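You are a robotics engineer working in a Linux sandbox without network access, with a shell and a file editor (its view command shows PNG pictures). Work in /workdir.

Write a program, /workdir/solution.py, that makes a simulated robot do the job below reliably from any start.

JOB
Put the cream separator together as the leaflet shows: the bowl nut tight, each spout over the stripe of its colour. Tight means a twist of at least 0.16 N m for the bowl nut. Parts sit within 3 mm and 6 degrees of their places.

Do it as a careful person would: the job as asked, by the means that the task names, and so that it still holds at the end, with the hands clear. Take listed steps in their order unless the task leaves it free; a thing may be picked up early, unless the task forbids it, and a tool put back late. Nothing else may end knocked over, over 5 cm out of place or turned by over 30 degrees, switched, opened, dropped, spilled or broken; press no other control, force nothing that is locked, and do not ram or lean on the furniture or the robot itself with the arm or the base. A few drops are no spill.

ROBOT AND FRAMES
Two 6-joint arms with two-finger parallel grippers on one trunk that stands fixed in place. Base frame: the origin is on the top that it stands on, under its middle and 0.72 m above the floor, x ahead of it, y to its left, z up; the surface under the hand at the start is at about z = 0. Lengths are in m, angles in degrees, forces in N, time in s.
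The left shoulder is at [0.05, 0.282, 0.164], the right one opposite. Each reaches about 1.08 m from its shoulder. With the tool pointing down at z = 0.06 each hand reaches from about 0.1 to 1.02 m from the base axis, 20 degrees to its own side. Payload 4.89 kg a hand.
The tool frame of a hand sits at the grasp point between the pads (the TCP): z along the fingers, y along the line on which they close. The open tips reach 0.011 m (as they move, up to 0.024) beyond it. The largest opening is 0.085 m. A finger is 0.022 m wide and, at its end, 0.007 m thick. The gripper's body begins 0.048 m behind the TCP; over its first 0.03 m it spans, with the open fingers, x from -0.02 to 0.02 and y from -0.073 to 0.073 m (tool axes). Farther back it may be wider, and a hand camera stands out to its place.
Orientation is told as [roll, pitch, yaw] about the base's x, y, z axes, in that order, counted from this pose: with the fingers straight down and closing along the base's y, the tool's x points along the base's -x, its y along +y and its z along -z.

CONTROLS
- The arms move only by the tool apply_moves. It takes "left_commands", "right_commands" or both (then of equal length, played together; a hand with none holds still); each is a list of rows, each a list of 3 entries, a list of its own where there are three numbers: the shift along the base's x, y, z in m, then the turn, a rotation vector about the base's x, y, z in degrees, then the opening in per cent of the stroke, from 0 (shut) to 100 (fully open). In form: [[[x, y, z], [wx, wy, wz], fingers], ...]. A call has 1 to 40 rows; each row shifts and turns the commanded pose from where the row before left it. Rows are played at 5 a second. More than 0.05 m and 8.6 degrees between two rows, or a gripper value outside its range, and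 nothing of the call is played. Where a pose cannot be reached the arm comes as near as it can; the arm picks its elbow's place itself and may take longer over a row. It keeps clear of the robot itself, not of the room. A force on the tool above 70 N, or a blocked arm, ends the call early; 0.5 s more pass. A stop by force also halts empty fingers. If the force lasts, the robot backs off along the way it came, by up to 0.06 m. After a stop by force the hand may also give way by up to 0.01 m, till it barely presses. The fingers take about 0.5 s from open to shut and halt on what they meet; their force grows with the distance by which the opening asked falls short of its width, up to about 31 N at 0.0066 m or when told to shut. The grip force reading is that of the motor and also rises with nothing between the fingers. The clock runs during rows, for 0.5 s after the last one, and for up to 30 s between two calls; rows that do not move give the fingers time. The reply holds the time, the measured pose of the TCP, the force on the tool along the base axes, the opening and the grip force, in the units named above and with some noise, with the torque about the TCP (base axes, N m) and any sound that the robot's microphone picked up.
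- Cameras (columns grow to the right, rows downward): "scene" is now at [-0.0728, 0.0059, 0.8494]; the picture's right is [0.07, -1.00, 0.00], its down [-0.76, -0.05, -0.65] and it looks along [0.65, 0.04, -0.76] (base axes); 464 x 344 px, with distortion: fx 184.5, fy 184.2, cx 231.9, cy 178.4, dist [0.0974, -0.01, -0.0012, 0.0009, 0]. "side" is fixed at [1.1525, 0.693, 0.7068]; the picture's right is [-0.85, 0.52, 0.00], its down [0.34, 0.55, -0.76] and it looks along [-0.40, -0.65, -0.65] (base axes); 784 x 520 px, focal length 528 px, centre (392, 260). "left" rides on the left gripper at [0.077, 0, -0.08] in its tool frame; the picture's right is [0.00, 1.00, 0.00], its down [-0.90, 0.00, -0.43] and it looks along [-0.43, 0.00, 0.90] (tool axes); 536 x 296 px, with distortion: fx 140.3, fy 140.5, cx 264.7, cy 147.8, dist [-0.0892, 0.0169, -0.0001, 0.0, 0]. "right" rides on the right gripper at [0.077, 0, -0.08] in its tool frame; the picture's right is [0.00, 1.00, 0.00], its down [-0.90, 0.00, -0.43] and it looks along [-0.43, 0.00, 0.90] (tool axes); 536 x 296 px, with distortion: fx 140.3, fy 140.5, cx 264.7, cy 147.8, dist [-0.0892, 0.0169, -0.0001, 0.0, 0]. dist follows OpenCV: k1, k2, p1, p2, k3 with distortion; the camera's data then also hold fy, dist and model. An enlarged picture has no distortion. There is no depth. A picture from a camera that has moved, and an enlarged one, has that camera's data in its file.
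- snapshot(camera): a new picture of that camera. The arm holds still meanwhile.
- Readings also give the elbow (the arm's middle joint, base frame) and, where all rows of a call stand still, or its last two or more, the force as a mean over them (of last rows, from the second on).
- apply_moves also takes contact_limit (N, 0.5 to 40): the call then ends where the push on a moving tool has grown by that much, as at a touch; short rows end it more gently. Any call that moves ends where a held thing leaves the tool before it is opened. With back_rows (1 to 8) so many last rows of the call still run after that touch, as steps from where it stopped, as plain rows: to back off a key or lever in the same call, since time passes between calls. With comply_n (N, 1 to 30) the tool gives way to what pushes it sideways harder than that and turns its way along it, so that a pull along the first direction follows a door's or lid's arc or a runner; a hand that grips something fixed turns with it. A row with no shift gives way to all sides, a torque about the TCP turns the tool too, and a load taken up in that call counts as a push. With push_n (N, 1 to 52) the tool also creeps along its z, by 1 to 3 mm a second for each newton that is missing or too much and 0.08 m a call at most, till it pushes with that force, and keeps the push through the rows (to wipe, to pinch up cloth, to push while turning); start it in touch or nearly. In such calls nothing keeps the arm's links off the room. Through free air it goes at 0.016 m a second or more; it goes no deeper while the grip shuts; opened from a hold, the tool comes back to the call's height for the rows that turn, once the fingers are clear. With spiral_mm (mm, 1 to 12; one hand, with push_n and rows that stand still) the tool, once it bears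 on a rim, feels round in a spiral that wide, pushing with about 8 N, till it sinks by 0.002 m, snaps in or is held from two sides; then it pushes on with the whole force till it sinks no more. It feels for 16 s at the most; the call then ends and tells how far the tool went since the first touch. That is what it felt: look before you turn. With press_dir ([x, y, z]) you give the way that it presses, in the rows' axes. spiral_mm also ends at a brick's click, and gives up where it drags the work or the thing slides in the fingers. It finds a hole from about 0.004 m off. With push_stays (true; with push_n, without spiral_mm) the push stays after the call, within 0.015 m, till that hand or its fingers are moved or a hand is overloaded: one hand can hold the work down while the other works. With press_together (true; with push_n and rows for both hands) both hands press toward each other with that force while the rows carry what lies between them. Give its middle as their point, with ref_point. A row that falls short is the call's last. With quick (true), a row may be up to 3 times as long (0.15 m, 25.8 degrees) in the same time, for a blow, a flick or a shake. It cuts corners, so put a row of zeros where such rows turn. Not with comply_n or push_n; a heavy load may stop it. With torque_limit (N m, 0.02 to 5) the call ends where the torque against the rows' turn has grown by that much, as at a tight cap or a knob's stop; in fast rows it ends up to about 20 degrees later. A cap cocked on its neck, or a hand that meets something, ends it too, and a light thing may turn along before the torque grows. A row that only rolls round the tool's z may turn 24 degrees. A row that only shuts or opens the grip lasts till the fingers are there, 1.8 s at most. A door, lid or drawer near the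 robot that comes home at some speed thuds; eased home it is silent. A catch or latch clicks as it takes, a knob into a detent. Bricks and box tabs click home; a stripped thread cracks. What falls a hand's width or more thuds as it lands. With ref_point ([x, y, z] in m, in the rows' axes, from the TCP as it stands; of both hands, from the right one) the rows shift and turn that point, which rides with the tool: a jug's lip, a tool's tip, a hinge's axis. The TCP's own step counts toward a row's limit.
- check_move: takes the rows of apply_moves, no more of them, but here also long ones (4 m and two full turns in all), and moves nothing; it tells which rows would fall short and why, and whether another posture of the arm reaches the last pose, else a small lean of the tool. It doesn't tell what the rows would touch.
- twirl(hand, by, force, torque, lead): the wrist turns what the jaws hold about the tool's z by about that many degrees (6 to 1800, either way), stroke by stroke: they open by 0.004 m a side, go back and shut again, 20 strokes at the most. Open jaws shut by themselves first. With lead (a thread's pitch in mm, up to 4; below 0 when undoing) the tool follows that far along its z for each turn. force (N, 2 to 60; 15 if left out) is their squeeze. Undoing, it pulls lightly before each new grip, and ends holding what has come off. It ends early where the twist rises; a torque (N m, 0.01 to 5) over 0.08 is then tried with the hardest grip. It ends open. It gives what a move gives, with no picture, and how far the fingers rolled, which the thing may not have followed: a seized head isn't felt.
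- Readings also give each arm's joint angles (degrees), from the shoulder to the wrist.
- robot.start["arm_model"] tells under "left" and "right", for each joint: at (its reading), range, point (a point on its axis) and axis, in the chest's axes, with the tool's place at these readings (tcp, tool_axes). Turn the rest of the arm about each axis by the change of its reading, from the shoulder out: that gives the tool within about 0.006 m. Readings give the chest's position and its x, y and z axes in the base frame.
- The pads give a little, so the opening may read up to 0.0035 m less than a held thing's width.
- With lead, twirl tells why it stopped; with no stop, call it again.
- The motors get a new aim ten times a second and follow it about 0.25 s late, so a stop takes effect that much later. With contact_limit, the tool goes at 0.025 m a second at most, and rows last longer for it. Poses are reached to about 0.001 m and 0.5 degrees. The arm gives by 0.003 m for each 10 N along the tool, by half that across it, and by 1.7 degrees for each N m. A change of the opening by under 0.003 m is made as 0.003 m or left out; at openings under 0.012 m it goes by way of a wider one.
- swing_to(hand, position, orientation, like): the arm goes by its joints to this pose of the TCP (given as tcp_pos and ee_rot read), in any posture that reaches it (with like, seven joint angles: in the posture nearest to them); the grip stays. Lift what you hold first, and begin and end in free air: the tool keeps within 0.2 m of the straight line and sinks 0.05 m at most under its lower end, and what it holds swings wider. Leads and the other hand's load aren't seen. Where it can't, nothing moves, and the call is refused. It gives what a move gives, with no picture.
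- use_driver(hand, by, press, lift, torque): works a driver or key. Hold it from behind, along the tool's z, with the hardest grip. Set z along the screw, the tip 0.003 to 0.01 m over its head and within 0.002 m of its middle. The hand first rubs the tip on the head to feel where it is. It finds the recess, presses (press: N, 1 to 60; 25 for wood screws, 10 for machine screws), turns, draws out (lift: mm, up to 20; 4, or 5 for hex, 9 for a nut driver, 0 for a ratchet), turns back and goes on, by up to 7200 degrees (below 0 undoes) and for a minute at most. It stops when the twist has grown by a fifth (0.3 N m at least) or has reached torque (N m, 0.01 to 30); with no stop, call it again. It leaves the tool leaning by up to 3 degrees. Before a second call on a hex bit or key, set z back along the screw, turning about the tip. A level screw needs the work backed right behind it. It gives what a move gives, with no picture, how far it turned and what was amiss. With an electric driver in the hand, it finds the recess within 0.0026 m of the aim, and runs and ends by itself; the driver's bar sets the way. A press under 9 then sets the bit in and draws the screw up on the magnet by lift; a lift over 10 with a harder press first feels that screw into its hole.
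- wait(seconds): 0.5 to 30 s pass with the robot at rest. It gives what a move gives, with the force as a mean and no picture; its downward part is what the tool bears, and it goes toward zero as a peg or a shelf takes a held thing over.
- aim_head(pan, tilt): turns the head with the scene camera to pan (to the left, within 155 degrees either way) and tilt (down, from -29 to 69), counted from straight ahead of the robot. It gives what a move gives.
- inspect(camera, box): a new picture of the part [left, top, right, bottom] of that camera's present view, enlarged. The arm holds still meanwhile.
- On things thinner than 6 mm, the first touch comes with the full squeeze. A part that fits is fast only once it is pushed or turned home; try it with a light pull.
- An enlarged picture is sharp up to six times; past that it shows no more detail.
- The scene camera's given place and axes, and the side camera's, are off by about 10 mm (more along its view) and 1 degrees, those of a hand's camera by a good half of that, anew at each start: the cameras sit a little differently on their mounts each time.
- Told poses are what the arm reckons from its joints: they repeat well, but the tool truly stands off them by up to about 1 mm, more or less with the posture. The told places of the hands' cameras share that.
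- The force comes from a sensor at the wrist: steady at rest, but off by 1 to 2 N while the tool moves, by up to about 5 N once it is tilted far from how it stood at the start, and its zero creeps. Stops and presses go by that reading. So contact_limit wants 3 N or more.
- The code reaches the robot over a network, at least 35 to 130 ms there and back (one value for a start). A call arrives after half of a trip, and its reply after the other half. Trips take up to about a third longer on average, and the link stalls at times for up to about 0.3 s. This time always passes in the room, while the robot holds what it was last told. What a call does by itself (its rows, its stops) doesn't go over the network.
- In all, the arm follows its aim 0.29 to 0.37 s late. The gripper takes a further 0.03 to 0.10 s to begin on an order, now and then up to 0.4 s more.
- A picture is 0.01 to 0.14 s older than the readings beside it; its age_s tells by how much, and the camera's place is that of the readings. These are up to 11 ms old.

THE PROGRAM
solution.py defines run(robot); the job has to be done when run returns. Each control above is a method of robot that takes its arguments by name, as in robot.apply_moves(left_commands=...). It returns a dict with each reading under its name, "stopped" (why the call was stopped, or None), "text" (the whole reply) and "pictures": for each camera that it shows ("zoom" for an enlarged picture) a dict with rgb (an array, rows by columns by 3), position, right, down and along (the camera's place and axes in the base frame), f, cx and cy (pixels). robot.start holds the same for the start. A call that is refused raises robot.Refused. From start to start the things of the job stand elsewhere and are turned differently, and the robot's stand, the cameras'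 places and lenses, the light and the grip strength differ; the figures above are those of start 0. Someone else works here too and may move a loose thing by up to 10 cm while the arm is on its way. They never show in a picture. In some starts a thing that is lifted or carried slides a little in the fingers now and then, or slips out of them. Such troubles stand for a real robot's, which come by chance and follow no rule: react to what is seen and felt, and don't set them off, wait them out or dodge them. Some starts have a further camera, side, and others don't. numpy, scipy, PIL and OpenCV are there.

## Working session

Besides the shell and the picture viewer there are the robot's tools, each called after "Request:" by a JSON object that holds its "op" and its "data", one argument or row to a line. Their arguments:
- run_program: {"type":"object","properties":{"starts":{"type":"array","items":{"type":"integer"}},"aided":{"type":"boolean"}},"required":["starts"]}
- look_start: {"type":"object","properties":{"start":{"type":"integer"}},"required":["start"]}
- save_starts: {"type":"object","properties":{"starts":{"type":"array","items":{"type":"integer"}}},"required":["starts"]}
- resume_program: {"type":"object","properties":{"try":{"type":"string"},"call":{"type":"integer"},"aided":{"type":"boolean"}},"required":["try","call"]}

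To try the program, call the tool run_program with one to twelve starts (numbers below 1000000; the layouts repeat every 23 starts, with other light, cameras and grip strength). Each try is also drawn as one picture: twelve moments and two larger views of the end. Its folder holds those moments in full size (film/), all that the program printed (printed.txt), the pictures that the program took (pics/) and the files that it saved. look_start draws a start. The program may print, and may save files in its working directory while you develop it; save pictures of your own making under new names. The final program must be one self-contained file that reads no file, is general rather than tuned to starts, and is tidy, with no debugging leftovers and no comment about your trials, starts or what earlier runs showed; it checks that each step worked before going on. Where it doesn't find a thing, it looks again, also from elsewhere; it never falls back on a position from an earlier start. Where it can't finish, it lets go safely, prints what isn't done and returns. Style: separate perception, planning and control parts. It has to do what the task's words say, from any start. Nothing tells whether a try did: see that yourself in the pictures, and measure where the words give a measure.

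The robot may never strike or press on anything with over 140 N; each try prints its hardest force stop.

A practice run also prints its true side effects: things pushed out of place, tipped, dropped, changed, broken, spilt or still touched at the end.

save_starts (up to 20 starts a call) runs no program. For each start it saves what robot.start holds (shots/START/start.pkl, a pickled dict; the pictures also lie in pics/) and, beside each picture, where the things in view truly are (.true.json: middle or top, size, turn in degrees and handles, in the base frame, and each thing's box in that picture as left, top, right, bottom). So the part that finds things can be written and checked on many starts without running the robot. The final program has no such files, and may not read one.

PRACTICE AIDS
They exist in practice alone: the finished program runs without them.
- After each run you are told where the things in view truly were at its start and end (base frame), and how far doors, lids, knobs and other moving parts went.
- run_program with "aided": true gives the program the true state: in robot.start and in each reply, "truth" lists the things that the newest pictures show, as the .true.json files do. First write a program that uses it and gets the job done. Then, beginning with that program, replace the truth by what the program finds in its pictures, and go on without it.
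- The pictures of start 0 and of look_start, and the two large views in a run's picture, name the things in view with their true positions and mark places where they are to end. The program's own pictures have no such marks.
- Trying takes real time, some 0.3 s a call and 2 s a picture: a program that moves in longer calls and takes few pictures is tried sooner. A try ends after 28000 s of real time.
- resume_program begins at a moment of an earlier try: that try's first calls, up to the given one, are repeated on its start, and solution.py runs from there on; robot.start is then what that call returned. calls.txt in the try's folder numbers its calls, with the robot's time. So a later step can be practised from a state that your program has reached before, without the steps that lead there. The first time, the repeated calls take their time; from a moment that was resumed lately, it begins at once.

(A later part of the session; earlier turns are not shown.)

Request:
{"op": "run_program", "data": {
  "starts": [48,76,74,69,77,70,12],
  "aided": true
}}

```text
start 48: the program ran to its end; ended at 696 s after 326 calls; force stops 0; side effects: none; picture: runs/031_start48/film.png
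truly, at the start (base frame, m): bowl foot middle [0.651, -0.261, 0.058], turned 90.0 degrees; brass distributor middle [0.906, -0.226, 0.039], turned 90.0 degrees; cone disc middle [0.921, -0.486, 0.03], turned 90.0 degrees; cone disc middle [0.921, -0.396, 0.03], turned 90.0 degrees; rubber ring middle [0.656, -0.486, 0.025], turned 90.0 degrees; cone disc middle [0.921, -0.306, 0.03], turned 90.0 degrees; cone disc middle [0.836, -0.486, 0.03], turned 90.0 degrees; cone disc middle [0.836, -0.396, 0.03], turned 90.0 degrees; bowl hood middle [0.656, -0.371, 0.042], turned 90.0 degrees; cone disc middle [0.836, -0.306, 0.03], turned 90.0 degrees; cone disc middle [0.751, -0.486, 0.03], turned 90.0 degrees; cone disc middle [0.751, -0.396, 0.03], turned 90.0 degrees; milk tank middle [0.721, 0.234, 0.05], turned 90.0 degrees; green top cone middle [0.751, -0.306, 0.036], turned 90.0 degrees; blue milk spout middle [0.761, 0.039, 0.053], turned 0.0 degrees; tap stopper middle [0.589, 0.157, 0.017], turned 112.0 degrees
truly, at the end (base frame, m): bowl foot middle [0.721, -0.111, 0.134], turned 90.0 degrees; brass distributor middle [0.72, -0.11, 0.135], turned 91.0 degrees; cone disc middle [0.921, -0.485, 0.03], turned 90.0 degrees; cone disc middle [0.72, -0.111, 0.126], turned 90.0 degrees; rubber ring middle [0.721, -0.111, 0.105], turned 96.0 degrees; cone disc middle [0.802, -0.19, 0.018], turned -23.0 degrees; cone disc middle [0.72, -0.11, 0.132], turned 90.0 degrees; cone disc middle [0.72, -0.111, 0.122], turned 90.0 degrees; bowl hood middle [0.625, -0.257, 0.042], turned 90.0 degrees; cone disc middle [0.72, -0.111, 0.116], turned 89.0 degrees; cone disc middle [0.72, -0.11, 0.129], turned 90.0 degrees; cone disc middle [0.72, -0.111, 0.119], turned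 89.0 degrees; milk tank middle [0.721, 0.235, 0.05], turned 90.0 degrees; green top cone middle [0.751, -0.305, 0.036], turned 90.0 degrees; blue milk spout middle [0.761, 0.04, 0.053], turned 0.0 degrees; tap stopper middle [0.589, 0.156, 0.017], turned 112.0 degrees
fitting the bowl foot: it slipped out of the fingers
fitting the bowl foot: it slipped out of the fingers
fitting the rubber ring: it slipped out of the fingers
INJECT distributor carry tilted h0.20 call 169
fitting the distributor: it slipped out of the fingers
INJECT cone disc carry  h0.20 call 228
fitting the cone disc: it slipped out of the fingers
Giving up: dev stop
Not done: the cone disc is not fitted; the green top cone is not fitted; the bowl hood is not fitted; the bowl nut is not fitted; the blue spout is not fitted; the yellow spout is not fitted; the float chamber is not fitted; the float is not fitted; the milk tank is not fitted; the stopper is not fitted; the nut is not tight.
dev: 326 calls, 696 s, cpu 190

start 76: the program ran to its end; ended at 785 s after 364 calls; force stops 0; side effects: none; picture: runs/031_start76/film.png
truly, at the start (base frame, m): bowl foot middle [0.651, -0.21, 0.058], turned 90.0 degrees; brass distributor middle [0.906, -0.175, 0.039], turned 90.0 degrees; cone disc middle [0.921, -0.435, 0.03], turned 90.0 degrees; cone disc middle [0.921, -0.345, 0.03], turned 90.0 degrees; rubber ring middle [0.656, -0.435, 0.025], turned 90.0 degrees; cone disc middle [0.921, -0.255, 0.03], turned 90.0 degrees; cone disc middle [0.836, -0.435, 0.03], turned 90.0 degrees; cone disc middle [0.836, -0.345, 0.03], turned 90.0 degrees; bowl hood middle [0.656, -0.32, 0.042], turned 90.0 degrees; cone disc middle [0.836, -0.255, 0.03], turned 90.0 degrees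; cone disc middle [0.751, -0.435, 0.03], turned 90.0 degrees; cone disc middle [0.751, -0.345, 0.03], turned 90.0 degrees; milk tank middle [0.693, 0.378, 0.05], turned 5.0 degrees; green top cone middle [0.751, -0.255, 0.036], turned 90.0 degrees; blue milk spout middle [0.76, 0.089, 0.053], turned 0.0 degrees; tap stopper middle [0.6, -0.096, 0.018], turned 127.0 degrees
truly, at the end (base frame, m): bowl foot middle [0.721, -0.06, 0.134], turned 90.0 degrees; brass distributor middle [0.721, -0.06, 0.135], turned 90.0 degrees; cone disc middle [0.921, -0.435, 0.03], turned 90.0 degrees; cone disc middle [0.788, -0.16, 0.018], turned -58.0 degrees; rubber ring middle [0.72, -0.06, 0.105], turned 102.0 degrees; cone disc middle [0.721, -0.06, 0.119], turned 90.0 degrees; cone disc middle [0.721, -0.06, 0.132], turned 90.0 degrees; cone disc middle [0.721, -0.06, 0.126], turned 90.0 degrees; bowl hood middle [0.632, -0.181, 0.042], turned 90.0 degrees; cone disc middle [0.721, -0.06, 0.116], turned 90.0 degrees; cone disc middle [0.721, -0.06, 0.129], turned 90.0 degrees; cone disc middle [0.721, -0.06, 0.122], turned 90.0 degrees; milk tank middle [0.693, 0.378, 0.05], turned 5.0 degrees; green top cone middle [0.751, -0.255, 0.036], turned 90.0 degrees; blue milk spout middle [0.76, 0.09, 0.053], turned 0.0 degrees; tap stopper middle [0.601, -0.097, 0.018], turned 127.0 degrees
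fitting the rubber ring: no hand can take it from where it is
fitting the rubber ring: it slipped out of the fingers
fitting the rubber ring: it slipped out of the fingers
fitting the rubber ring: it slipped out of the fingers
INJECT cone disc carry  h0.20 call 317
fitting the cone disc: it slipped out of the fingers
Giving up: dev stop
Not done: the cone disc is not fitted; the green top cone is not fitted; the bowl hood is not fitted; the bowl nut is not fitted; the blue spout is not fitted; the yellow spout is not fitted; the float chamber is not fitted; the float is not fitted; the milk tank is not fitted; the stopper is not fitted; the nut is not tight.
dev: 364 calls, 785 s, cpu 202

start 74: the program ran to its end; ended at 474 s after 240 calls; force stops 0; side effects: none; picture: runs/031_start74/film.png
truly, at the start (base frame, m): bowl foot middle [0.651, -0.211, 0.058], turned 90.0 degrees; brass distributor middle [0.906, -0.176, 0.039], turned 90.0 degrees; cone disc middle [0.921, -0.436, 0.03], turned 90.0 degrees; cone disc middle [0.921, -0.346, 0.03], turned 90.0 degrees; rubber ring middle [0.656, -0.436, 0.025], turned 90.0 degrees; cone disc middle [0.921, -0.256, 0.03], turned 90.0 degrees; cone disc middle [0.836, -0.436, 0.03], turned 90.0 degrees; cone disc middle [0.836, -0.346, 0.03], turned 90.0 degrees; bowl hood middle [0.656, -0.321, 0.042], turned 90.0 degrees; cone disc middle [0.836, -0.256, 0.03], turned 90.0 degrees; cone disc middle [0.751, -0.436, 0.03], turned 90.0 degrees; cone disc middle [0.751, -0.346, 0.03], turned 90.0 degrees; milk tank middle [0.652, 0.339, 0.05], turned -161.0 degrees; green top cone middle [0.751, -0.256, 0.036], turned 90.0 degrees; blue milk spout middle [0.76, 0.089, 0.053], turned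 0.0 degrees; tap stopper middle [0.573, 0.186, 0.015], turned 129.0 degrees
truly, at the end (base frame, m): bowl foot middle [0.721, -0.06, 0.134], turned 90.0 degrees; brass distributor middle [0.721, -0.061, 0.135], turned 90.0 degrees; cone disc middle [0.921, -0.436, 0.03], turned 90.0 degrees; cone disc middle [0.721, -0.061, 0.129], turned 90.0 degrees; rubber ring middle [0.721, -0.061, 0.105], turned 116.0 degrees; cone disc middle [0.721, -0.061, 0.119], turned 86.0 degrees; cone disc middle [0.836, -0.436, 0.03], turned 90.0 degrees; cone disc middle [0.721, -0.061, 0.126], turned 90.0 degrees; bowl hood middle [0.656, -0.321, 0.042], turned 90.0 degrees; cone disc middle [0.72, -0.061, 0.116], turned 90.0 degrees; cone disc middle [0.72, -0.061, 0.132], turned 89.0 degrees; cone disc middle [0.721, -0.06, 0.122], turned 90.0 degrees; milk tank middle [0.652, 0.339, 0.05], turned -161.0 degrees; green top cone middle [0.751, -0.256, 0.036], turned 90.0 degrees; blue milk spout middle [0.761, 0.089, 0.053], turned 0.0 degrees; tap stopper middle [0.573, 0.186, 0.015], turned 129.0 degrees
INJECT cone disc carry  h0.21 call 141
fitting the cone disc: it slipped out of the fingers
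Giving up: dev stop
Not done: the cone disc is not fitted; the green top cone is not fitted; the bowl hood is not fitted; the bowl nut is not fitted; the blue spout is not fitted; the yellow spout is not fitted; the float chamber is not fitted; the float is not fitted; the milk tank is not fitted; the stopper is not fitted; the nut is not tight.
dev: 240 calls, 474 s, cpu 113

start 69: the program ran to its end; ended at 531 s after 264 calls; force stops 0; side effects: none; picture: runs/031_start69/film.png
truly, at the start (base frame, m): bowl foot middle [0.664, -0.132, 0.058], turned -93.0 degrees; brass distributor middle [0.822, -0.125, 0.039], turned -15.0 degrees; cone disc middle [0.921, -0.386, 0.03], turned 90.0 degrees; cone disc middle [0.921, -0.296, 0.03], turned 90.0 degrees; rubber ring middle [0.656, -0.386, 0.025], turned 90.0 degrees; cone disc middle [0.921, -0.206, 0.03], turned 90.0 degrees; cone disc middle [0.836, -0.386, 0.03], turned 90.0 degrees; cone disc middle [0.836, -0.296, 0.03], turned 90.0 degrees; bowl hood middle [0.656, -0.271, 0.042], turned 90.0 degrees; cone disc middle [0.836, -0.206, 0.03], turned 90.0 degrees; cone disc middle [0.751, -0.386, 0.03], turned 90.0 degrees; cone disc middle [0.751, -0.296, 0.03], turned 90.0 degrees; milk tank middle [0.681, 0.34, 0.05], turned 68.0 degrees; green top cone middle [0.751, -0.206, 0.036], turned 90.0 degrees; blue milk spout middle [0.76, 0.139, 0.053], turned 0.0 degrees; tap stopper middle [0.571, 0.088, 0.015], turned 72.0 degrees
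truly, at the end (base frame, m): bowl foot middle [0.721, -0.011, 0.134], turned -94.0 degrees; brass distributor middle [0.721, -0.011, 0.135], turned 7.0 degrees; cone disc middle [0.921, -0.385, 0.03], turned 90.0 degrees; cone disc middle [0.721, -0.011, 0.126], turned 90.0 degrees; rubber ring middle [0.72, -0.011, 0.105], turned 100.0 degrees; cone disc middle [0.72, -0.011, 0.116], turned 96.0 degrees; cone disc middle [0.721, -0.01, 0.132], turned 89.0 degrees; cone disc middle [0.721, -0.011, 0.122], turned 90.0 degrees; bowl hood middle [0.656, -0.271, 0.042], turned 90.0 degrees; cone disc middle [0.788, -0.12, 0.018], turned -24.0 degrees; cone disc middle [0.721, -0.01, 0.129], turned 89.0 degrees; cone disc middle [0.72, -0.011, 0.119], turned 90.0 degrees; milk tank middle [0.681, 0.34, 0.05], turned 68.0 degrees; green top cone middle [0.751, -0.206, 0.036], turned 90.0 degrees; blue milk spout middle [0.76, 0.139, 0.053], turned 0.0 degrees; tap stopper middle [0.571, 0.088, 0.015], turned 72.0 degrees
INJECT distributor carry tilted h0.21 call 106
fitting the distributor: it slipped out of the fingers
INJECT cone disc carry  h0.19 call 149
fitting the cone disc: it slipped out of the fingers
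Giving up: dev stop
Not done: the cone disc is not fitted; the green top cone is not fitted; the bowl hood is not fitted; the bowl nut is not fitted; the blue spout is not fitted; the yellow spout is not fitted; the float chamber is not fitted; the float is not fitted; the milk tank is not fitted; the stopper is not fitted; the nut is not tight.
dev: 264 calls, 531 s, cpu 135

start 77: the program ran to its end; ended at 595 s after 236 calls; force stops 0; side effects: none; picture: runs/031_start77/film.png
truly, at the start (base frame, m): bowl foot middle [0.651, -0.211, 0.058], turned 90.0 degrees; brass distributor middle [0.88, -0.169, 0.039], turned -27.0 degrees; cone disc middle [0.921, -0.436, 0.03], turned 90.0 degrees; cone disc middle [0.921, -0.346, 0.03], turned 90.0 degrees; rubber ring middle [0.656, -0.436, 0.025], turned 90.0 degrees; cone disc middle [0.921, -0.256, 0.03], turned 90.0 degrees; cone disc middle [0.836, -0.436, 0.03], turned 90.0 degrees; cone disc middle [0.836, -0.346, 0.03], turned 90.0 degrees; bowl hood middle [0.656, -0.321, 0.042], turned 90.0 degrees; cone disc middle [0.836, -0.256, 0.03], turned 90.0 degrees; cone disc middle [0.751, -0.436, 0.03], turned 90.0 degrees; cone disc middle [0.751, -0.346, 0.03], turned 90.0 degrees; milk tank middle [0.654, 0.316, 0.05], turned -141.0 degrees; green top cone middle [0.751, -0.256, 0.036], turned 90.0 degrees; blue milk spout middle [0.76, 0.089, 0.053], turned 0.0 degrees; tap stopper middle [0.554, 0.07, 0.009], turned -4.0 degrees
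truly, at the end (base frame, m): bowl foot middle [0.721, -0.06, 0.134], turned 90.0 degrees; brass distributor middle [0.721, -0.06, 0.135], turned -29.0 degrees; cone disc middle [0.921, -0.436, 0.03], turned 90.0 degrees; cone disc middle [0.921, -0.346, 0.03], turned 90.0 degrees; rubber ring middle [0.722, -0.061, 0.105], turned 117.0 degrees; cone disc middle [0.921, -0.256, 0.03], turned 90.0 degrees; cone disc middle [0.836, -0.436, 0.03], turned 90.0 degrees; cone disc middle [0.836, -0.346, 0.03], turned 90.0 degrees; bowl hood middle [0.656, -0.321, 0.042], turned 90.0 degrees; cone disc middle [0.833, -0.14, 0.018], turned 90.0 degrees; cone disc middle [0.751, -0.436, 0.03], turned 90.0 degrees; cone disc middle [0.751, -0.346, 0.03], turned 90.0 degrees; milk tank middle [0.654, 0.316, 0.05], turned -141.0 degrees; green top cone middle [0.751, -0.256, 0.036], turned 90.0 degrees; blue milk spout middle [0.76, 0.089, 0.053], turned 0.0 degrees; tap stopper middle [0.554, 0.07, 0.009], turned -4.0 degrees
INJECT cone disc carry tilted h0.20 call 127
fitting the cone disc: it slipped out of the fingers
fitting the cone disc: the right arm stopped short: stopped in row 3 (right hand): the held thing left the tool; the commanded pose is now the measured one
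fitting the cone disc: the cone disc is not where it was
fitting the cone disc: the right arm stopped short: stopped in row 3 (right hand): the held thing left the tool; the commanded pose is now the measured one
fitting the cone disc: the cone disc is not where it was
fitting the cone disc: the right arm stopped short: stopped in row 3 (right hand): the held thing left the tool; the commanded pose is now the measured one
fitting the cone disc: the cone disc is not where it was
fitting the cone disc: the right arm stopped short: stopped in row 3 (right hand): the held thing left the tool; the commanded pose is now the measured one
fitting the cone disc: the cone disc is not where it was
Giving up: fitting the cone disc failed again and again
Not done: the cone disc is not fitted; the green top cone is not fitted; the bowl hood is not fitted; the bowl nut is not fitted; the blue spout is not fitted; the yellow spout is not fitted; the float chamber is not fitted; the float is not fitted; the milk tank is not fitted; the stopper is not fitted; the nut is not tight.
dev: 236 calls, 595 s, cpu 183

start 70: the program ran to its end; ended at 576 s after 283 calls; force stops 0; side effects: none; picture: runs/031_start70/film.png
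truly, at the start (base frame, m): bowl foot middle [0.701, -0.36, 0.058], turned 90.0 degrees; brass distributor middle [0.963, -0.299, 0.039], turned 48.0 degrees; cone disc middle [0.971, -0.585, 0.03], turned 90.0 degrees; cone disc middle [0.971, -0.495, 0.03], turned 90.0 degrees; rubber ring middle [0.706, -0.585, 0.025], turned 90.0 degrees; cone disc middle [0.971, -0.405, 0.03], turned 90.0 degrees; cone disc middle [0.886, -0.585, 0.03], turned 90.0 degrees; cone disc middle [0.886, -0.495, 0.03], turned 90.0 degrees; bowl hood middle [0.721, -0.478, 0.042], turned -87.0 degrees; cone disc middle [0.886, -0.405, 0.03], turned 90.0 degrees; cone disc middle [0.801, -0.585, 0.03], turned 90.0 degrees; cone disc middle [0.801, -0.495, 0.03], turned 90.0 degrees; milk tank middle [0.701, 0.205, 0.05], turned -116.0 degrees; green top cone middle [0.801, -0.405, 0.036], turned 90.0 degrees; blue milk spout middle [0.81, -0.061, 0.053], turned 0.0 degrees; tap stopper middle [0.616, -0.017, 0.014], turned 149.0 degrees
truly, at the end (base frame, m): bowl foot middle [0.771, -0.211, 0.134], turned 90.0 degrees; brass distributor middle [0.771, -0.211, 0.135], turned 45.0 degrees; cone disc middle [0.971, -0.585, 0.03], turned 90.0 degrees; cone disc middle [0.772, -0.211, 0.129], turned 82.0 degrees; rubber ring middle [0.771, -0.211, 0.105], turned 95.0 degrees; cone disc middle [0.772, -0.211, 0.119], turned 90.0 degrees; cone disc middle [0.886, -0.585, 0.03], turned 90.0 degrees; cone disc middle [0.772, -0.211, 0.126], turned 87.0 degrees; bowl hood middle [0.723, -0.395, 0.042], turned -79.0 degrees; cone disc middle [0.772, -0.212, 0.116], turned 90.0 degrees; cone disc middle [0.772, -0.21, 0.132], turned 90.0 degrees; cone disc middle [0.771, -0.211, 0.122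], turned 90.0 degrees; milk tank middle [0.701, 0.205, 0.05], turned -116.0 degrees; green top cone middle [0.801, -0.405, 0.036], turned 90.0 degrees; blue milk spout middle [0.811, -0.06, 0.053], turned 0.0 degrees; tap stopper middle [0.616, -0.017, 0.014], turned 149.0 degrees
fitting the distributor: it slipped out of the fingers
fitting the cone disc: the bowl hood has been moved
INJECT cone disc carry  h0.17 call 236
fitting the cone disc: it slipped out of the fingers
Giving up: dev stop
Not done: the cone disc is not fitted; the green top cone is not fitted; the bowl hood is not fitted; the bowl nut is not fitted; the blue spout is not fitted; the yellow spout is not fitted; the float chamber is not fitted; the float is not fitted; the milk tank is not fitted; the stopper is not fitted; the nut is not tight.
dev: 283 calls, 576 s, cpu 150

start 12: the program ran to its end; ended at 24 s after 10 calls; force stops 0; side effects: none; picture: runs/031_start12/film.png
truly, at the start (base frame, m): bowl foot middle [0.614, -0.234, 0.058], turned -3.0 degrees; brass distributor middle [0.859, -0.215, 0.039], turned -2.0 degrees; cone disc middle [0.871, -0.485, 0.03], turned 90.0 degrees; cone disc middle [0.871, -0.395, 0.03], turned 90.0 degrees; rubber ring middle [0.606, -0.486, 0.025], turned 90.0 degrees; cone disc middle [0.871, -0.305, 0.03], turned 90.0 degrees; cone disc middle [0.786, -0.485, 0.03], turned 90.0 degrees; cone disc middle [0.786, -0.395, 0.03], turned 90.0 degrees; bowl hood middle [0.612, -0.37, 0.042], turned 90.0 degrees; cone disc middle [0.786, -0.305, 0.03], turned 90.0 degrees; cone disc middle [0.701, -0.486, 0.03], turned 90.0 degrees; cone disc middle [0.701, -0.396, 0.03], turned 90.0 degrees; milk tank middle [0.671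, 0.234, 0.05], turned 90.0 degrees; green top cone middle [0.701, -0.306, 0.036], turned 90.0 degrees; blue milk spout middle [0.711, 0.039, 0.053], turned 0.0 degrees; tap stopper middle [0.547, 0.111, 0.019], turned -171.0 degrees
truly, at the end (base frame, m): bowl foot middle [0.614, -0.234, 0.058], turned -3.0 degrees; brass distributor middle [0.859, -0.215, 0.039], turned -2.0 degrees; cone disc middle [0.871, -0.485, 0.03], turned 90.0 degrees; cone disc middle [0.871, -0.395, 0.03], turned 90.0 degrees; rubber ring middle [0.606, -0.486, 0.025], turned 90.0 degrees; cone disc middle [0.871, -0.305, 0.03], turned 90.0 degrees; cone disc middle [0.786, -0.485, 0.03], turned 90.0 degrees; cone disc middle [0.786, -0.395, 0.03], turned 90.0 degrees; bowl hood middle [0.612, -0.37, 0.042], turned 90.0 degrees; cone disc middle [0.786, -0.305, 0.03], turned 90.0 degrees; cone disc middle [0.701, -0.486, 0.03], turned 90.0 degrees; cone disc middle [0.701, -0.396, 0.03], turned 90.0 degrees; milk tank middle [0.671, 0.234, 0.05], turned 90.0 degrees; green top cone middle [0.701, -0.306, 0.036], turned 90.0 degrees; blue milk spout middle [0.711, 0.039, 0.053], turned 0.0 degrees; tap stopper middle [0.547, 0.111, 0.019], turned -171.0 degrees
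Giving up: the leaflet does not stand in sight, and may lie on the parts
Not done: the bowl foot is not fitted; the rubber ring is not fitted; the distributor is not fitted; the cone disc is not fitted; the green top cone is not fitted; the bowl hood is not fitted; the bowl nut is not fitted; the blue spout is not fitted; the yellow spout is not fitted; the float chamber is not fitted; the float is not fitted; the milk tank is not fitted; the stopper is not fitted; the nut is not tight.
dev: 10 calls, 24 s, cpu 2
```

```bash
cd /workdir; awk '/slipped/,0' runs/031_start77/dev.txt | sed -n 8,62p | cut -c1-210; grep -n "" runs/030_start69/printed.txt | head -40; cat tmp/x_disc2.py
```

```text
 137  285.9     r 17 (811.1,-120.8,129.9) [130.4   0.2   0.2] w84.7 F[0.5, 0.0, -0.5] Mz0.01 
 138  285.9 strays L52 cone disc 5v s0.76 n886 (829.2,-142.6,10.0) tilt 0 | true(0.7,-0.4,-0.3) tilt 0 [1.8s]
 138  285.9   L53 confirm NUT s0.59 n150 d(-0.8,-0.0,2.1) a0.0 tilt0.0
 138  285.9 fitting cone disc NONE [2.2s]
 138  285.9 fitting cone disc right [15. -0.  0.]>[15. -0.  0.] from (835.0,-255.4,22.0) t0>0 drop 0.016 c0.0,1.0 [7.3s]
 138  285.9 relay cone disc right [-75. -45.   0.]>[-90. -45.   0.] from (829.2,-142.6,10.0) t0>0 drop 0.006 c0.0,0.5 [9.9s]
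 139  307.7     r 34 (831.7,-152.6,158.4) [-74.8 -44.9  -0.1] w84.7 F[0.1, 0.1, -2.7] Mz0.04 
 140  307.7   L54 confirm DISC s0.85 n357 d(-0.2,0.8,-1.4) a0.0 tilt0.0 | true(0.9,-1.2,1.2) tilt 0
 141  307.7   L55 confirm DISC s0.00 n0 d(-7.3,-7.3,0.0) a0.0 tilt0.0 | true(8.1,6.7,0.9) tilt 0
 141  307.7 confirm cone disc None [0.0s]
 141  307.7   L56 confirm TOP_CONE s0.69 n20 d(0.5,-0.2,-0.1) a0.0 tilt0.0 | true(0.3,-0.5,2.0) tilt 0
 141  307.7 confirm green top cone None [0.0s]
 141  307.7   L57 confirm NUT s0.58 n45 d(0.0,0.3,-0.9) a0.0 tilt0.0
 141  307.7   L58 confirm FLOAT s0.62 n112 d(-0.1,0.6,1.1) a0.0 tilt0.0
 142  313.2     r 22c (831.3,-150.9,65.6) [-74.8 -44.9  -0.1] w84.7 F[0.1, 0.2, -2.6] Mz0.04 
 143  313.2   L59 confirm DISC s0.81 n357 d(-0.0,-0.3,0.1) a0.0 tilt0.0 | true(1.0,-0.9,1.1) tilt 0
 144  315.2     r 5c (831.2,-151.0,45.3) [-75.2 -45.4   0. ] w84.7 F[0.9, -0.1, -2.7] Mz0.12 
 145  316.5     r 1 (832.5,-151.9,50.1) [-75.2 -45.5   0.2] w15.6 F[-0.1, -1.2, 7.5] Mz0.11 
 146  318.7     r 7 (831.5,-150.9,153.5) [-75.2 -45.4   0. ] w16.1 F[0.3, 0.1, -2.8] Mz0.03 
 147  320.3     r 4 (834.7,-264.4,154.2) [-90.  -44.8   0.2] w16.1 F[0.1, 0.2, -1.8] Mz0.01 
 148  324.9     r 19c (835.0,-264.6,65.4) [-90.  -44.9   0.2] w16.1 F[-0.6, 0.0, -1.6] Mz-0.06 
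 149  326.0     r 1 (835.1,-265.2,66.8) [-89.9 -44.9   0.2] w0.0 F[1.0, -0.6, 1.2] Mz0.03 
 150  327.2     r 6 (835.1,-263.8,104.6) [-90.  -44.9   0.2] w0.0 F[0.4, 0.1, -2.2] Mz0.04 STOP stopped in row 3 (right hand): the held thing left the tool; the commanded pose is now the measured one
 150  327.2 !!!! the right arm stopped short: stopped in row 3 (right hand): the held thing left the tool; the commanded pose is now the measured one
 150  327.2 fitting cone disc right [15. -0. -0.]>[15. -0.  0.] from (835.0,-255.4,22.0) t0>0 drop 0.016 c0.0,1.0 [7.7s]
 151  336.2     r 3 (834.9,-263.9,144.3) [-90.  -44.9   0.2] w0.0 F[-0.4, -0.5, -2.6] Mz-0.04 
 152  337.8     r 1 (834.9,-263.9,144.2) [-90.  -44.9   0.2] w70.0 F[-0.4, -0.3, -2.8] Mz-0.04 
 153  341.8     r 16 (834.7,-255.0,141.7) [15.1 -0.   0. ] w70.0 F[0.6, 0.6, -0.5] Mz0.01 
 154  341.8   L60 confirm DISC s0.14 n394 d(-0.6,-3.1,2.1) a0.0 tilt0.0 | true(86.6,2.5,-2.3) tilt 0
 154  341.8 confirm cone disc False [0.0s]
 154  341.8 !!!! the cone disc is not where it was
 155  343.1     r 1 (834.7,-255.0,141.6) [15.1  0.1  0. ] w85.1 F[0.7, 0.2, -0.3] Mz0.01 
 156  344.5     r 3 (840.1,-255.8,216.0) [ 2.1  0.1 -0.1] w85.1 F[0.2, 0.2, -0.9] Mz-0.01 
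 158  348.8     r 17 (832.4,-250.8,215.9) [1.225e+02 1.000e-01 2.000e-01] w85.1 F[1.1, -0.2, 0.3] Mz0.0 
 160  356.1     r 32 (832.6,-259.9,215.6) [-118.    -0.2   -0.2] w85.1 F[0.4, 0.0, 0.1] Mz0.0 
 161  356.1 strays L61 cone disc 3v s0.66 n334 (829.9,-141.6,10.0) tilt 0 | true(1.0,-0.4,-0.3) tilt 0 ; s0.23 n329 (846.4,-339.9,23.4) tilt 37 ; s0.22 n297 (914.5,-334.1,20.6) tilt 35 [6.2s]
 162  366.8     r 18 (857.4,-137.8,129.2) [10.7 -0.2 -0.1] w85.1 F[0.5, 0.2, 0.0] Mz0.01 
 164  371.0     r 16 (812.7,-119.9,130.0) [130.2  -0.2   0. ] w85.1 F[1.0, -0.1, -0.4] Mz0.01 
 165  371.0 strays L62 cone disc 5v s0.75 n905 (830.0,-141.5,10.0) tilt 0 | true(1.0,-0.5,-0.3) tilt 0 [1.4s]
 165  371.0   L63 confirm NUT s0.64 n154 d(0.1,-0.1,0.5) a0.0 tilt0.0
 165  371.0 fitting cone disc NONE [2.2s]
 165  371.0 fitting cone disc right [15. -0.  0.]>[15. -0.  0.] from (835.0,-255.4,22.0) t0>0 drop 0.016 c0.0,1.0 [6.9s]
 165  371.0 relay cone disc right [-75. -45.   0.]>[-90. -45.   0.] from (830.0,-141.5,10.0) t0>0 drop 0.006 c0.0,0.5 [9.3s]
 166  391.8     r 34 (831.9,-150.9,157.8) [-75.1 -44.8  -0.1] w85.1 F[0.2, -0.4, -2.5] Mz0.03 
 167  391.8   L64 confirm DISC s0.86 n357 d(-0.2,0.7,-1.5) a0.0 tilt0.0 | true(1.1,-1.1,1.2) tilt 0
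 168  391.8   L65 confirm DISC s0.00 n0 d(-7.3,-7.3,0.0) a0.0 tilt0.0 | true(8.1,6.6,0.9) tilt 0
 168  391.8 confirm cone disc None [0.0s]
 168  391.8   L66 confirm TOP_CONE s0.68 n20 d(-0.0,-0.1,-0.1) a0.0 tilt0.0 | true(0.7,-0.6,2.0) tilt 0
 168  391.8 confirm green top cone None [0.0s]
 168  391.8   L67 confirm NUT s0.62 n45 d(-0.3,0.3,-1.2) a0.0 tilt0.0
 168  391.8   L68 confirm FLOAT s0.65 n112 d(-0.8,0.2,1.5) a0.0 tilt0.0
 169  397.4     r 22c (832.5,-150.2,66.9) [-75.  -44.8  -0. ] w85.1 F[0.7, 0.3, -2.3] Mz0.1 
 170  397.4   L69 confirm DISC s0.81 n357 d(0.1,-0.3,0.2) a0.0 tilt0.0 | true(1.1,-0.9,1.0) tilt 0
 171  399.5     r 6c (832.9,-150.0,46.3) [-75.  -45.3   0.1] w85.1 F[0.5, 0.1, -2.4] Mz0.08 
 172  400.8     r 1 (833.6,-151.2,50.3) [-75.  -45.4   0.2] w16.1 F[0.9, -1.0, 5.7] Mz0.04 
1:{'name': 'cone disc', 'centre': [0.743, -0.146, 0.018], 'size': [0.058, 0.058, 0.016], 'yaw': -42.0, 'tilt': 0, 'foot_top_z': [0.01, 0.026]}
2:in -45 0.005
3:   touched False  z46.8 w0.0 Fz1.0 gf27.6 (0.2,0.1,0.8)
4:   gripped z47.0 w16.0 Fz1.4 gf0.0  (0.2,0.1,1.0)
5:   lifted  z76.6 w16.0 Fz0.1 gf0.1 [0.744, -0.146, 0.048] 0
6:   shaken  z76.8 w16.0 Fz0.6 gf0.0 [0.743, -0.147, 0.048] 0
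7:   left [0.743, -0.147, 0.018] 0
8:in -45 0.0035
9:   touched False  z47.5 w0.0 Fz0.6 gf27.4 (0.1,0.1,-0.0)
10:   gripped z47.6 w16.0 Fz1.0 gf0.0  (0.1,0.1,0.1)
11:   lifted  z77.1 w16.0 Fz0.1 gf0.1 [0.744, -0.147, 0.048] 0
12:   shaken  z77.4 w16.0 Fz1.1 gf0.0 [0.744, -0.147, 0.048] 0
13:   left [0.744, -0.148, 0.018] 0
14:wall -45 0.003
15:   touched False  z48.9 w14.0 Fz1.0 gf0.1 (-0.3,-0.1,0.9)
16:   gripped z49.8 w0.0 Fz3.1 gf26.3  (-0.2,-0.4,1.8)
17:   lifted  z62.3 w0.0 Fz0.1 gf29.1 [0.745, -0.148, 0.018] 0
18:   left [0.745, -0.148, 0.018] 0
19:wall -45 0.005
20:   touched False  z45.7 w14.0 Fz0.8 gf0.1 (-0.1,-0.4,-0.3)
21:   gripped z49.5 w0.0 Fz9.1 gf26.0  (0.1,-1.0,3.5)
22:   lifted  z63.0 w0.0 Fz0.6 gf28.6 [0.746, -0.15, 0.018] 0
23:   left [0.747, -0.15, 0.018] 0
24:in -30 0.003
25:   touched False  z49.4 w0.0 Fz0.4 gf28.5 (0.3,-0.3,-0.2)
26:   gripped z49.5 w16.0 Fz0.7 gf0.1  (0.2,-0.4,-0.1)
27:   lifted  z79.8 w16.0 Fz0.1 gf0.0 [0.748, -0.151, 0.048] 1
28:   shaken  z79.7 w16.0 Fz-0.1 gf0.1 [0.748, -0.151, 0.048] 1
29:   left [0.748, -0.151, 0.018] 0
30:in -45 0.0065
31:   touched False  z45.1 w0.0 Fz0.6 gf29.0 (0.2,-0.2,0.6)
32:   gripped z45.4 w16.8 Fz1.7 gf0.1  (0.0,-0.2,0.9)
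33:   lifted  z75.1 w16.0 Fz0.3 gf0.0 [0.749, -0.151, 0.047] 5
34:   shaken  z75.0 w16.0 Fz0.6 gf0.1 [0.75, -0.151, 0.047] 5
35:   left [0.75, -0.151, 0.018] 0
def experiment(job):
    h = job.crew.hands['right']; rb = h.robot; h.opening = .068
    def rd(tag=''):
        return f"{tag} z{h.pose.p[2]*1000:.1f} w{h.width*1000:.1f} Fz{h.reading('contact_force')[2]:.1f} gf{h.reading('grasp_force')}"
    def true():
        h.pictures(drum(spot[0] * [1, 1, 0], .05, .05)); ts = [t for t in _D.truth if t['name'] == 'cone disc']
        t = min(ts, key=lambda t: gap(t['centre'], spot[0])); spot[0] = np.array(t['centre']); return t
    def raw(rows, **k):
        r = h.call('apply_moves', right_commands=[[[0, 0, dz], [0, 0, 0], 100 * w / STROKE] for dz, w in rows], **k); h.opening = rows[-1][1]
        odd = [l[:150] for l in r['text'].split('\n') if not l.startswith(('left_', 'right_', 'time', 'chest', 'head', 'left joints', 'right joints', 'stops so', 'hardest'))]
        return ' '.join(l for l in odd if 'asked' not in l)
    spot = [np.array([.743, -.146, .018])]; print(true())

    def corner(yaw, pitch, d, w, r=0):
        R = tool_axes(yaw, pitch); p = np.array([np.sign(pitch) * .011, 0, finger_reach(w)])
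        return Pose(np.array([*spot[0][:2], .0262 - d]) + R[:, 1] * r - R @ p, R)
    def lift(opening):
        raw([(.005, h.opening)] * 6); t = true(); print('   lifted', rd(), t['centre'], t['tilt'])
        up = t['centre'][2] > .035
        if up:
            raw([(.03, h.opening), (-.03, h.opening)] * 3); t = true(); print('   shaken', rd(), t['centre'], t['tilt'])
        raw([(-.005, h.opening)] * 5, contact_limit=4); raw([(0, opening)]); raw([(.01, opening)] * 3); t = true(); print('   left', t['centre'], t['tilt'])
    yaw = -90
    h.go(Pose((.743, -.146, .2), tool_axes(0, 0)), Pose((.743, -.146, .2), tool_axes(yaw, 0)), Pose((.743, -.16, .14), tool_axes(yaw, -45)))
    for kind, pitch, d in (('in', -45, .005), ('in', -45, .0035), ('wall', -45, .003), ('wall', -45, .005), ('in', -30, .003), ('in', -45, .0065)):
        try:
            print(kind, pitch, d)
            op = 0.0 if kind == 'in' else .014
            tool = corner(yaw, pitch, d, .005, 0 if kind == 'in' else .0148)
            h.go(tool.raised(.03), step=.02); raw([(0, op)]); print('   touched', h.feel(tool), rd(), _mm(h.pose.p - tool.p))
            o = raw([(0, .016 if kind == 'in' else 0)]); print(rd('   gripped'), o, _mm(h.pose.p - tool.p))
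            lift(op)
        except Trouble as e: print('trouble', e); raw([(.02, h.opening)])
```

```bash
cd /workdir; awk '/==== 1 /,/==== 2 /' runs/031_start76/dev.txt | grep -vE "confirm (DISC|TOP|HOOD|FOOT)" | grep -E "!!!!|strays|fitting|relay|clearing|confirm RING|find_held|r 1 |STOP" | cut -c1-200
```

```text
  73  184.9 ==== 1 fitting the rubber ring
  74  186.3     r 1 (720.4,-59.9,196.0) [14.9 -0.1 -0.1] w85.1 F[-0.1, -0.4, -0.7] Mz0.0 
  95  207.4 strays L20 rubber ring 12v s0.55 n173 (663.8,-442.1,11.9) tilt 12 | true(-8.3,7.2,10.8) tilt 0 ; s0.28 n306 (654.6,-422.6,25.7) tilt 32 [26.0s]
 100  243.5 strays L21 rubber ring 14v s0.73 n703 (656.0,-436.1,21.1) tilt 0 | true(-0.0,1.1,1.5) tilt 0 [1.2s]
 100  243.5 fitting rubber ring NONE [0.3s]
 100  243.5 fitting rubber ring NONE [0.4s]
 100  243.5 fitting rubber ring NONE [0.4s]
 100  243.5 fitting rubber ring NONE [0.3s]
 100  243.5 fitting rubber ring NONE [0.3s]
 100  243.5 fitting rubber ring NONE [0.2s]
 100  243.5 fitting rubber ring NONE [0.4s]
 100  243.5 relay rubber ring NONE [2.1s]
 100  243.5 fitting rubber ring NONE [0.3s]
 100  243.5 fitting rubber ring NONE [0.3s]
 100  243.5 fitting rubber ring NONE [0.3s]
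 100  243.5 fitting rubber ring NONE [0.3s]
 100  243.5 clearing NONE [1.3s]
 100  243.5 !!!! no hand can take it from where it is
 106  263.4 strays L22 rubber ring 3v s0.61 n279 (656.0,-436.1,22.5) tilt 32 | true(-0.7,0.1,0.4) tilt 0 [4.6s]
 110  276.4 strays L23 rubber ring 5v s0.83 n749 (656.3,-436.1,21.0) tilt 0 | true(-0.3,1.1,1.6) tilt 0 [1.4s]
 116  293.4 strays L27 cone disc 3v s0.78 n330 (835.5,-434.5,22.5) tilt 0 | true(0.5,-0.5,-0.7) tilt 0 ; s0.27 n261 (827.2,-351.7,18.7) tilt 43 ; s0.23 n269 (750.7,-356.7,22.2) tilt 39 [6.1s]
 120  307.8 strays L28 cone disc 5v s0.73 n977 (835.9,-436.4,21.0) tilt 0 | true(0.1,1.4,0.7) tilt 0 [1.7s]
 120  307.8 fitting rubber ring NONE [0.4s]
 120  307.8 fitting rubber ring NONE [0.4s]
 120  307.8 fitting rubber ring NONE [0.5s]
 120  307.8 fitting rubber ring NONE [0.5s]
 120  307.8 fitting rubber ring NONE [0.4s]
 120  307.8 fitting rubber ring NONE [0.3s]
 120  307.8 fitting rubber ring NONE [0.3s]
 120  307.8 fitting rubber ring NONE [0.5s]
 120  307.8 relay rubber ring NONE [2.9s]
 120  307.8 fitting rubber ring right [ 90. -48.  -0.]>[ 90. -48.   0.] from (656.3,-436.1,21.0) t0>0 drop 0.008 c0.4,1.7 [1.0s]
 120  307.8 fitting rubber ring right [ 90. -48.  -0.]>[ 90. -48.   0.] from (656.3,-436.1,21.0) t0>0 drop 0.008 c0.4,1.7 [1.0s]
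 120  307.8 fitting bowl hood right [15. -0.  0.]>[15. -0.  0.] from (632.0,-180.9,10.0) t0>0 drop 0.000 c0.0,0.0 [0.7s]
 120  307.8 clearing bowl hood right [ 0. -0.  0.]>[ 0. -0.  0.] from (655.0,-321.6,10.9) t0>0 drop 0.000 c0.0,0.0 [3.0s]
 122  318.3     r 1 (825.0,-407.9,137.4) [109.  -0.   0.] w55.3 F[-0.1, 0.3, -1.0] Mz-0.01 
 125  322.0   L37 confirm RING s0.74 n119 d(1.2,0.5,-0.1) a0.0 tilt0.0 | true(-1.4,0.6,1.6) tilt 0
 129  329.7     r 1 (656.0,-321.3,87.0) [ 0.  -0.1  0. ] w38.8 F[0.3, -1.1, -0.2] Mz0.0 
 132  339.4     r 26c (632.8,-181.1,87.1) [-0.2 -0.2  0. ] w38.8 F[0.1, 0.2, -0.3] Mz0.02 STOP
 134  341.6     r 1 (632.7,-181.3,87.9) [-0.2 -0.2  0. ] w54.2 F[0.0, -0.3, -0.3] Mz0.0 
 136  343.6 fitting rubber ring right [ 90. -48.  -0.]>[ 90. -48.   0.] from (656.3,-436.1,21.0) t0>0 drop 0.008 c0.4,1.7 [1.0s]
 137  345.9     r 1 (632.3,-181.2,199.7) [-0.2 -0.2  0. ] w14.3 F[-0.2, 0.2, -1.2] Mz-0.01 
 139  349.6   L40 confirm RING s0.89 n141 d(-1.1,0.3,0.0) a0.0 tilt0.0 | true(0.9,0.9,1.5) tilt 0
 142  354.3   L44 confirm RING s0.84 n258 d(0.4,-0.7,-0.2) a0.0 tilt0.0 | true(0.4,1.6,1.8) tilt 0
 144  357.2     r 1 (622.3,-425.7,44.7) [ 89.9 -47.8  -0. ] w5.9 F[-0.9, -0.1, -1.0] Mz0.09 
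 145  358.8     r 6 (622.1,-425.6,139.5) [ 90.  -47.8  -0. ] w0.0 F[-1.2, -0.3, -1.8] Mz0.1 STOP stopped in row 6 (right hand): the held thing left the tool; the commanded pose is now the measured one
 145  358.8 !!!! it slipped out of the fingers
 146  360.3     r 1 (622.3,-425.6,139.4) [ 90.  -47.8  -0. ] w85.1 F[-1.4, -0.3, -1.6] Mz0.13 
 152  375.6 strays L45 rubber ring 3v s0.81 n336 (648.5,-432.3,21.0) tilt 0 | true(-0.5,0.3,1.6) tilt 0 [5.1s]
 156  389.1 strays L46 rubber ring 5v s0.81 n946 (648.5,-432.3,21.0) tilt 0 | true(-0.5,0.3,1.6) tilt 0 [1.5s]
 156  389.1 fitting rubber ring right [ 90. -48.  -0.]>[ 90. -48.   0.] from (648.5,-432.3,21.0) t0>0 drop 0.008 c0.1,1.7 [1.3s]
 158  394.6     r 1 (640.2,-405.4,137.6) [105.6   0.    0.4] w14.7 F[-0.2, -0.5, -1.0] Mz-0.02 
 160  396.9   L48 confirm RING s0.87 n160 d(-1.1,-0.3,-0.4) a0.0 tilt0.0 | true(0.7,0.6,1.9) tilt 0
 163  401.7   L52 confirm RING s0.86 n255 d(0.5,-0.0,0.2) a0.0 tilt0.0 | true(0.2,0.7,1.8) tilt 0
 165  405.0     r 1 (614.9,-421.6,42.9) [ 90.  -48.3   0.2] w5.6 F[-1.6, 0.3, -0.7] Mz0.15 
 166  406.5     r 6 (614.9,-421.5,141.2) [ 90.  -48.3  -0.1] w0.0 F[-1.2, 0.3, -1.6] Mz0.11 STOP stopped in row 6 (right hand): the held thing left the tool; the commanded pose is now the measured one
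 166  406.5 !!!! it slipped out of the fingers
 167  408.0     r 1 (614.9,-421.7,141.0) [ 90.  -48.3  -0. ] w85.1 F[-1.3, 0.2, -1.7] Mz0.12 
 173  423.3 strays L53 rubber ring 3v s0.82 n363 (635.5,-424.5,20.3) tilt 17 | true(-0.1,-0.0,-0.6) tilt 15 [4.9s]
 177  436.6 strays L54 rubber ring 5v s0.82 n1001 (635.7,-424.5,18.4) tilt 15 | true(-0.3,-0.0,1.3) tilt 15 [1.4s]
 177  436.6 fitting rubber ring right [-43. -33.  -2.]>[-42. -48.  -0.] from (635.7,-424.5,18.4) t15>0 drop 0.008 c2.0,1.7 [1.9s]
 179  442.4     r 1 (626.4,-398.2,137.5) [ 1.063e+02 -1.000e-01  0.000e+00] w14.7 F[-0.5, -0.2, -0.9] Mz0.0 
 181  447.2   L56 confirm RING s0.84 n289 d(0.1,0.8,0.7) a1.3 tilt14.0 | true(-0.4,-0.8,0.6) tilt 15
 184  452.4   L59 confirm RING s0.87 n303 d(-0.2,-0.6,0.0) a0.3 tilt14.3 | true(-0.2,-0.2,0.6) tilt 15
 186  455.5     r 1 (617.7,-450.8,45.0) [-42.9 -33.9  -2.5] w4.9 F[-1.2, -0.1, 1.0] Mz-0.07 
 187  457.1     r 7 (617.7,-450.8,141.9) [-43.  -33.7  -2.5] w0.0 F[-1.5, 0.3, 0.0] Mz-0.06 STOP stopped in row 6 (right hand): the held thing left the tool; the commanded pose is now the measured one
 187  457.1 !!!! it slipped out of the fingers
 188  458.6     r 1 (617.7,-450.8,141.8) [-42.9 -33.8  -2.5] w85.1 F[-1.0, -0.2, -0.4] Mz-0.08 
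 194  471.9 strays L60 rubber ring 3v s0.81 n357 (637.0,-435.1,20.7) tilt 0 | true(0.0,0.1,1.9) tilt 0 [4.2s]
 198  484.3 strays L61 rubber ring 5v s0.80 n992 (636.9,-435.4,20.5) tilt 0 | true(0.1,0.4,2.1) tilt 0 [1.5s]
 198  484.3 fitting rubber ring right [ 90. -48.  -0.]>[ 90. -48.   0.] from (636.9,-435.4,20.5) t0>0 drop 0.008 c0.0,1.7 [1.3s]
 200  489.6     r 1 (628.1,-408.4,137.2) [ 1.052e+02  0.000e+00 -1.000e-01] w15.0 F[-0.3, -0.2, -1.0] Mz0.0 
 202  491.9   L63 confirm RING s0.92 n158 d(-0.9,-0.2,-0.0) a0.0 tilt0.0 | true(1.0,0.7,2.1) tilt 0
 205  496.7   L66 confirm RING s0.85 n268 d(0.2,-0.1,0.2) a0.0 tilt0.0 | true(0.8,0.7,1.9) tilt 0
 207  499.6     r 1 (603.0,-424.7,42.9) [ 90.  -48.3  -0. ] w5.3 F[-1.2, 0.3, -0.9] Mz0.13 
 210  505.1   L67 find_held RING s0.86 n235 d(-0.3,0.4,1.3) a1.4 tilt1.3 | true(0.0,1.5,1.1) tilt 2
 212  509.5   L68 find_held RING s0.78 n180 d(-0.6,0.2,-0.2) a0.8 tilt0.9 | true(-0.1,1.0,1.3) tilt 2
 215  512.7     r 1 (688.2,-51.1,131.2) [ 90.  -47.8  -0. ] w14.7 F[-1.6, 0.9, -1.8] Mz0.16 
 217  514.5 ==== 2 fitting the distributor
```

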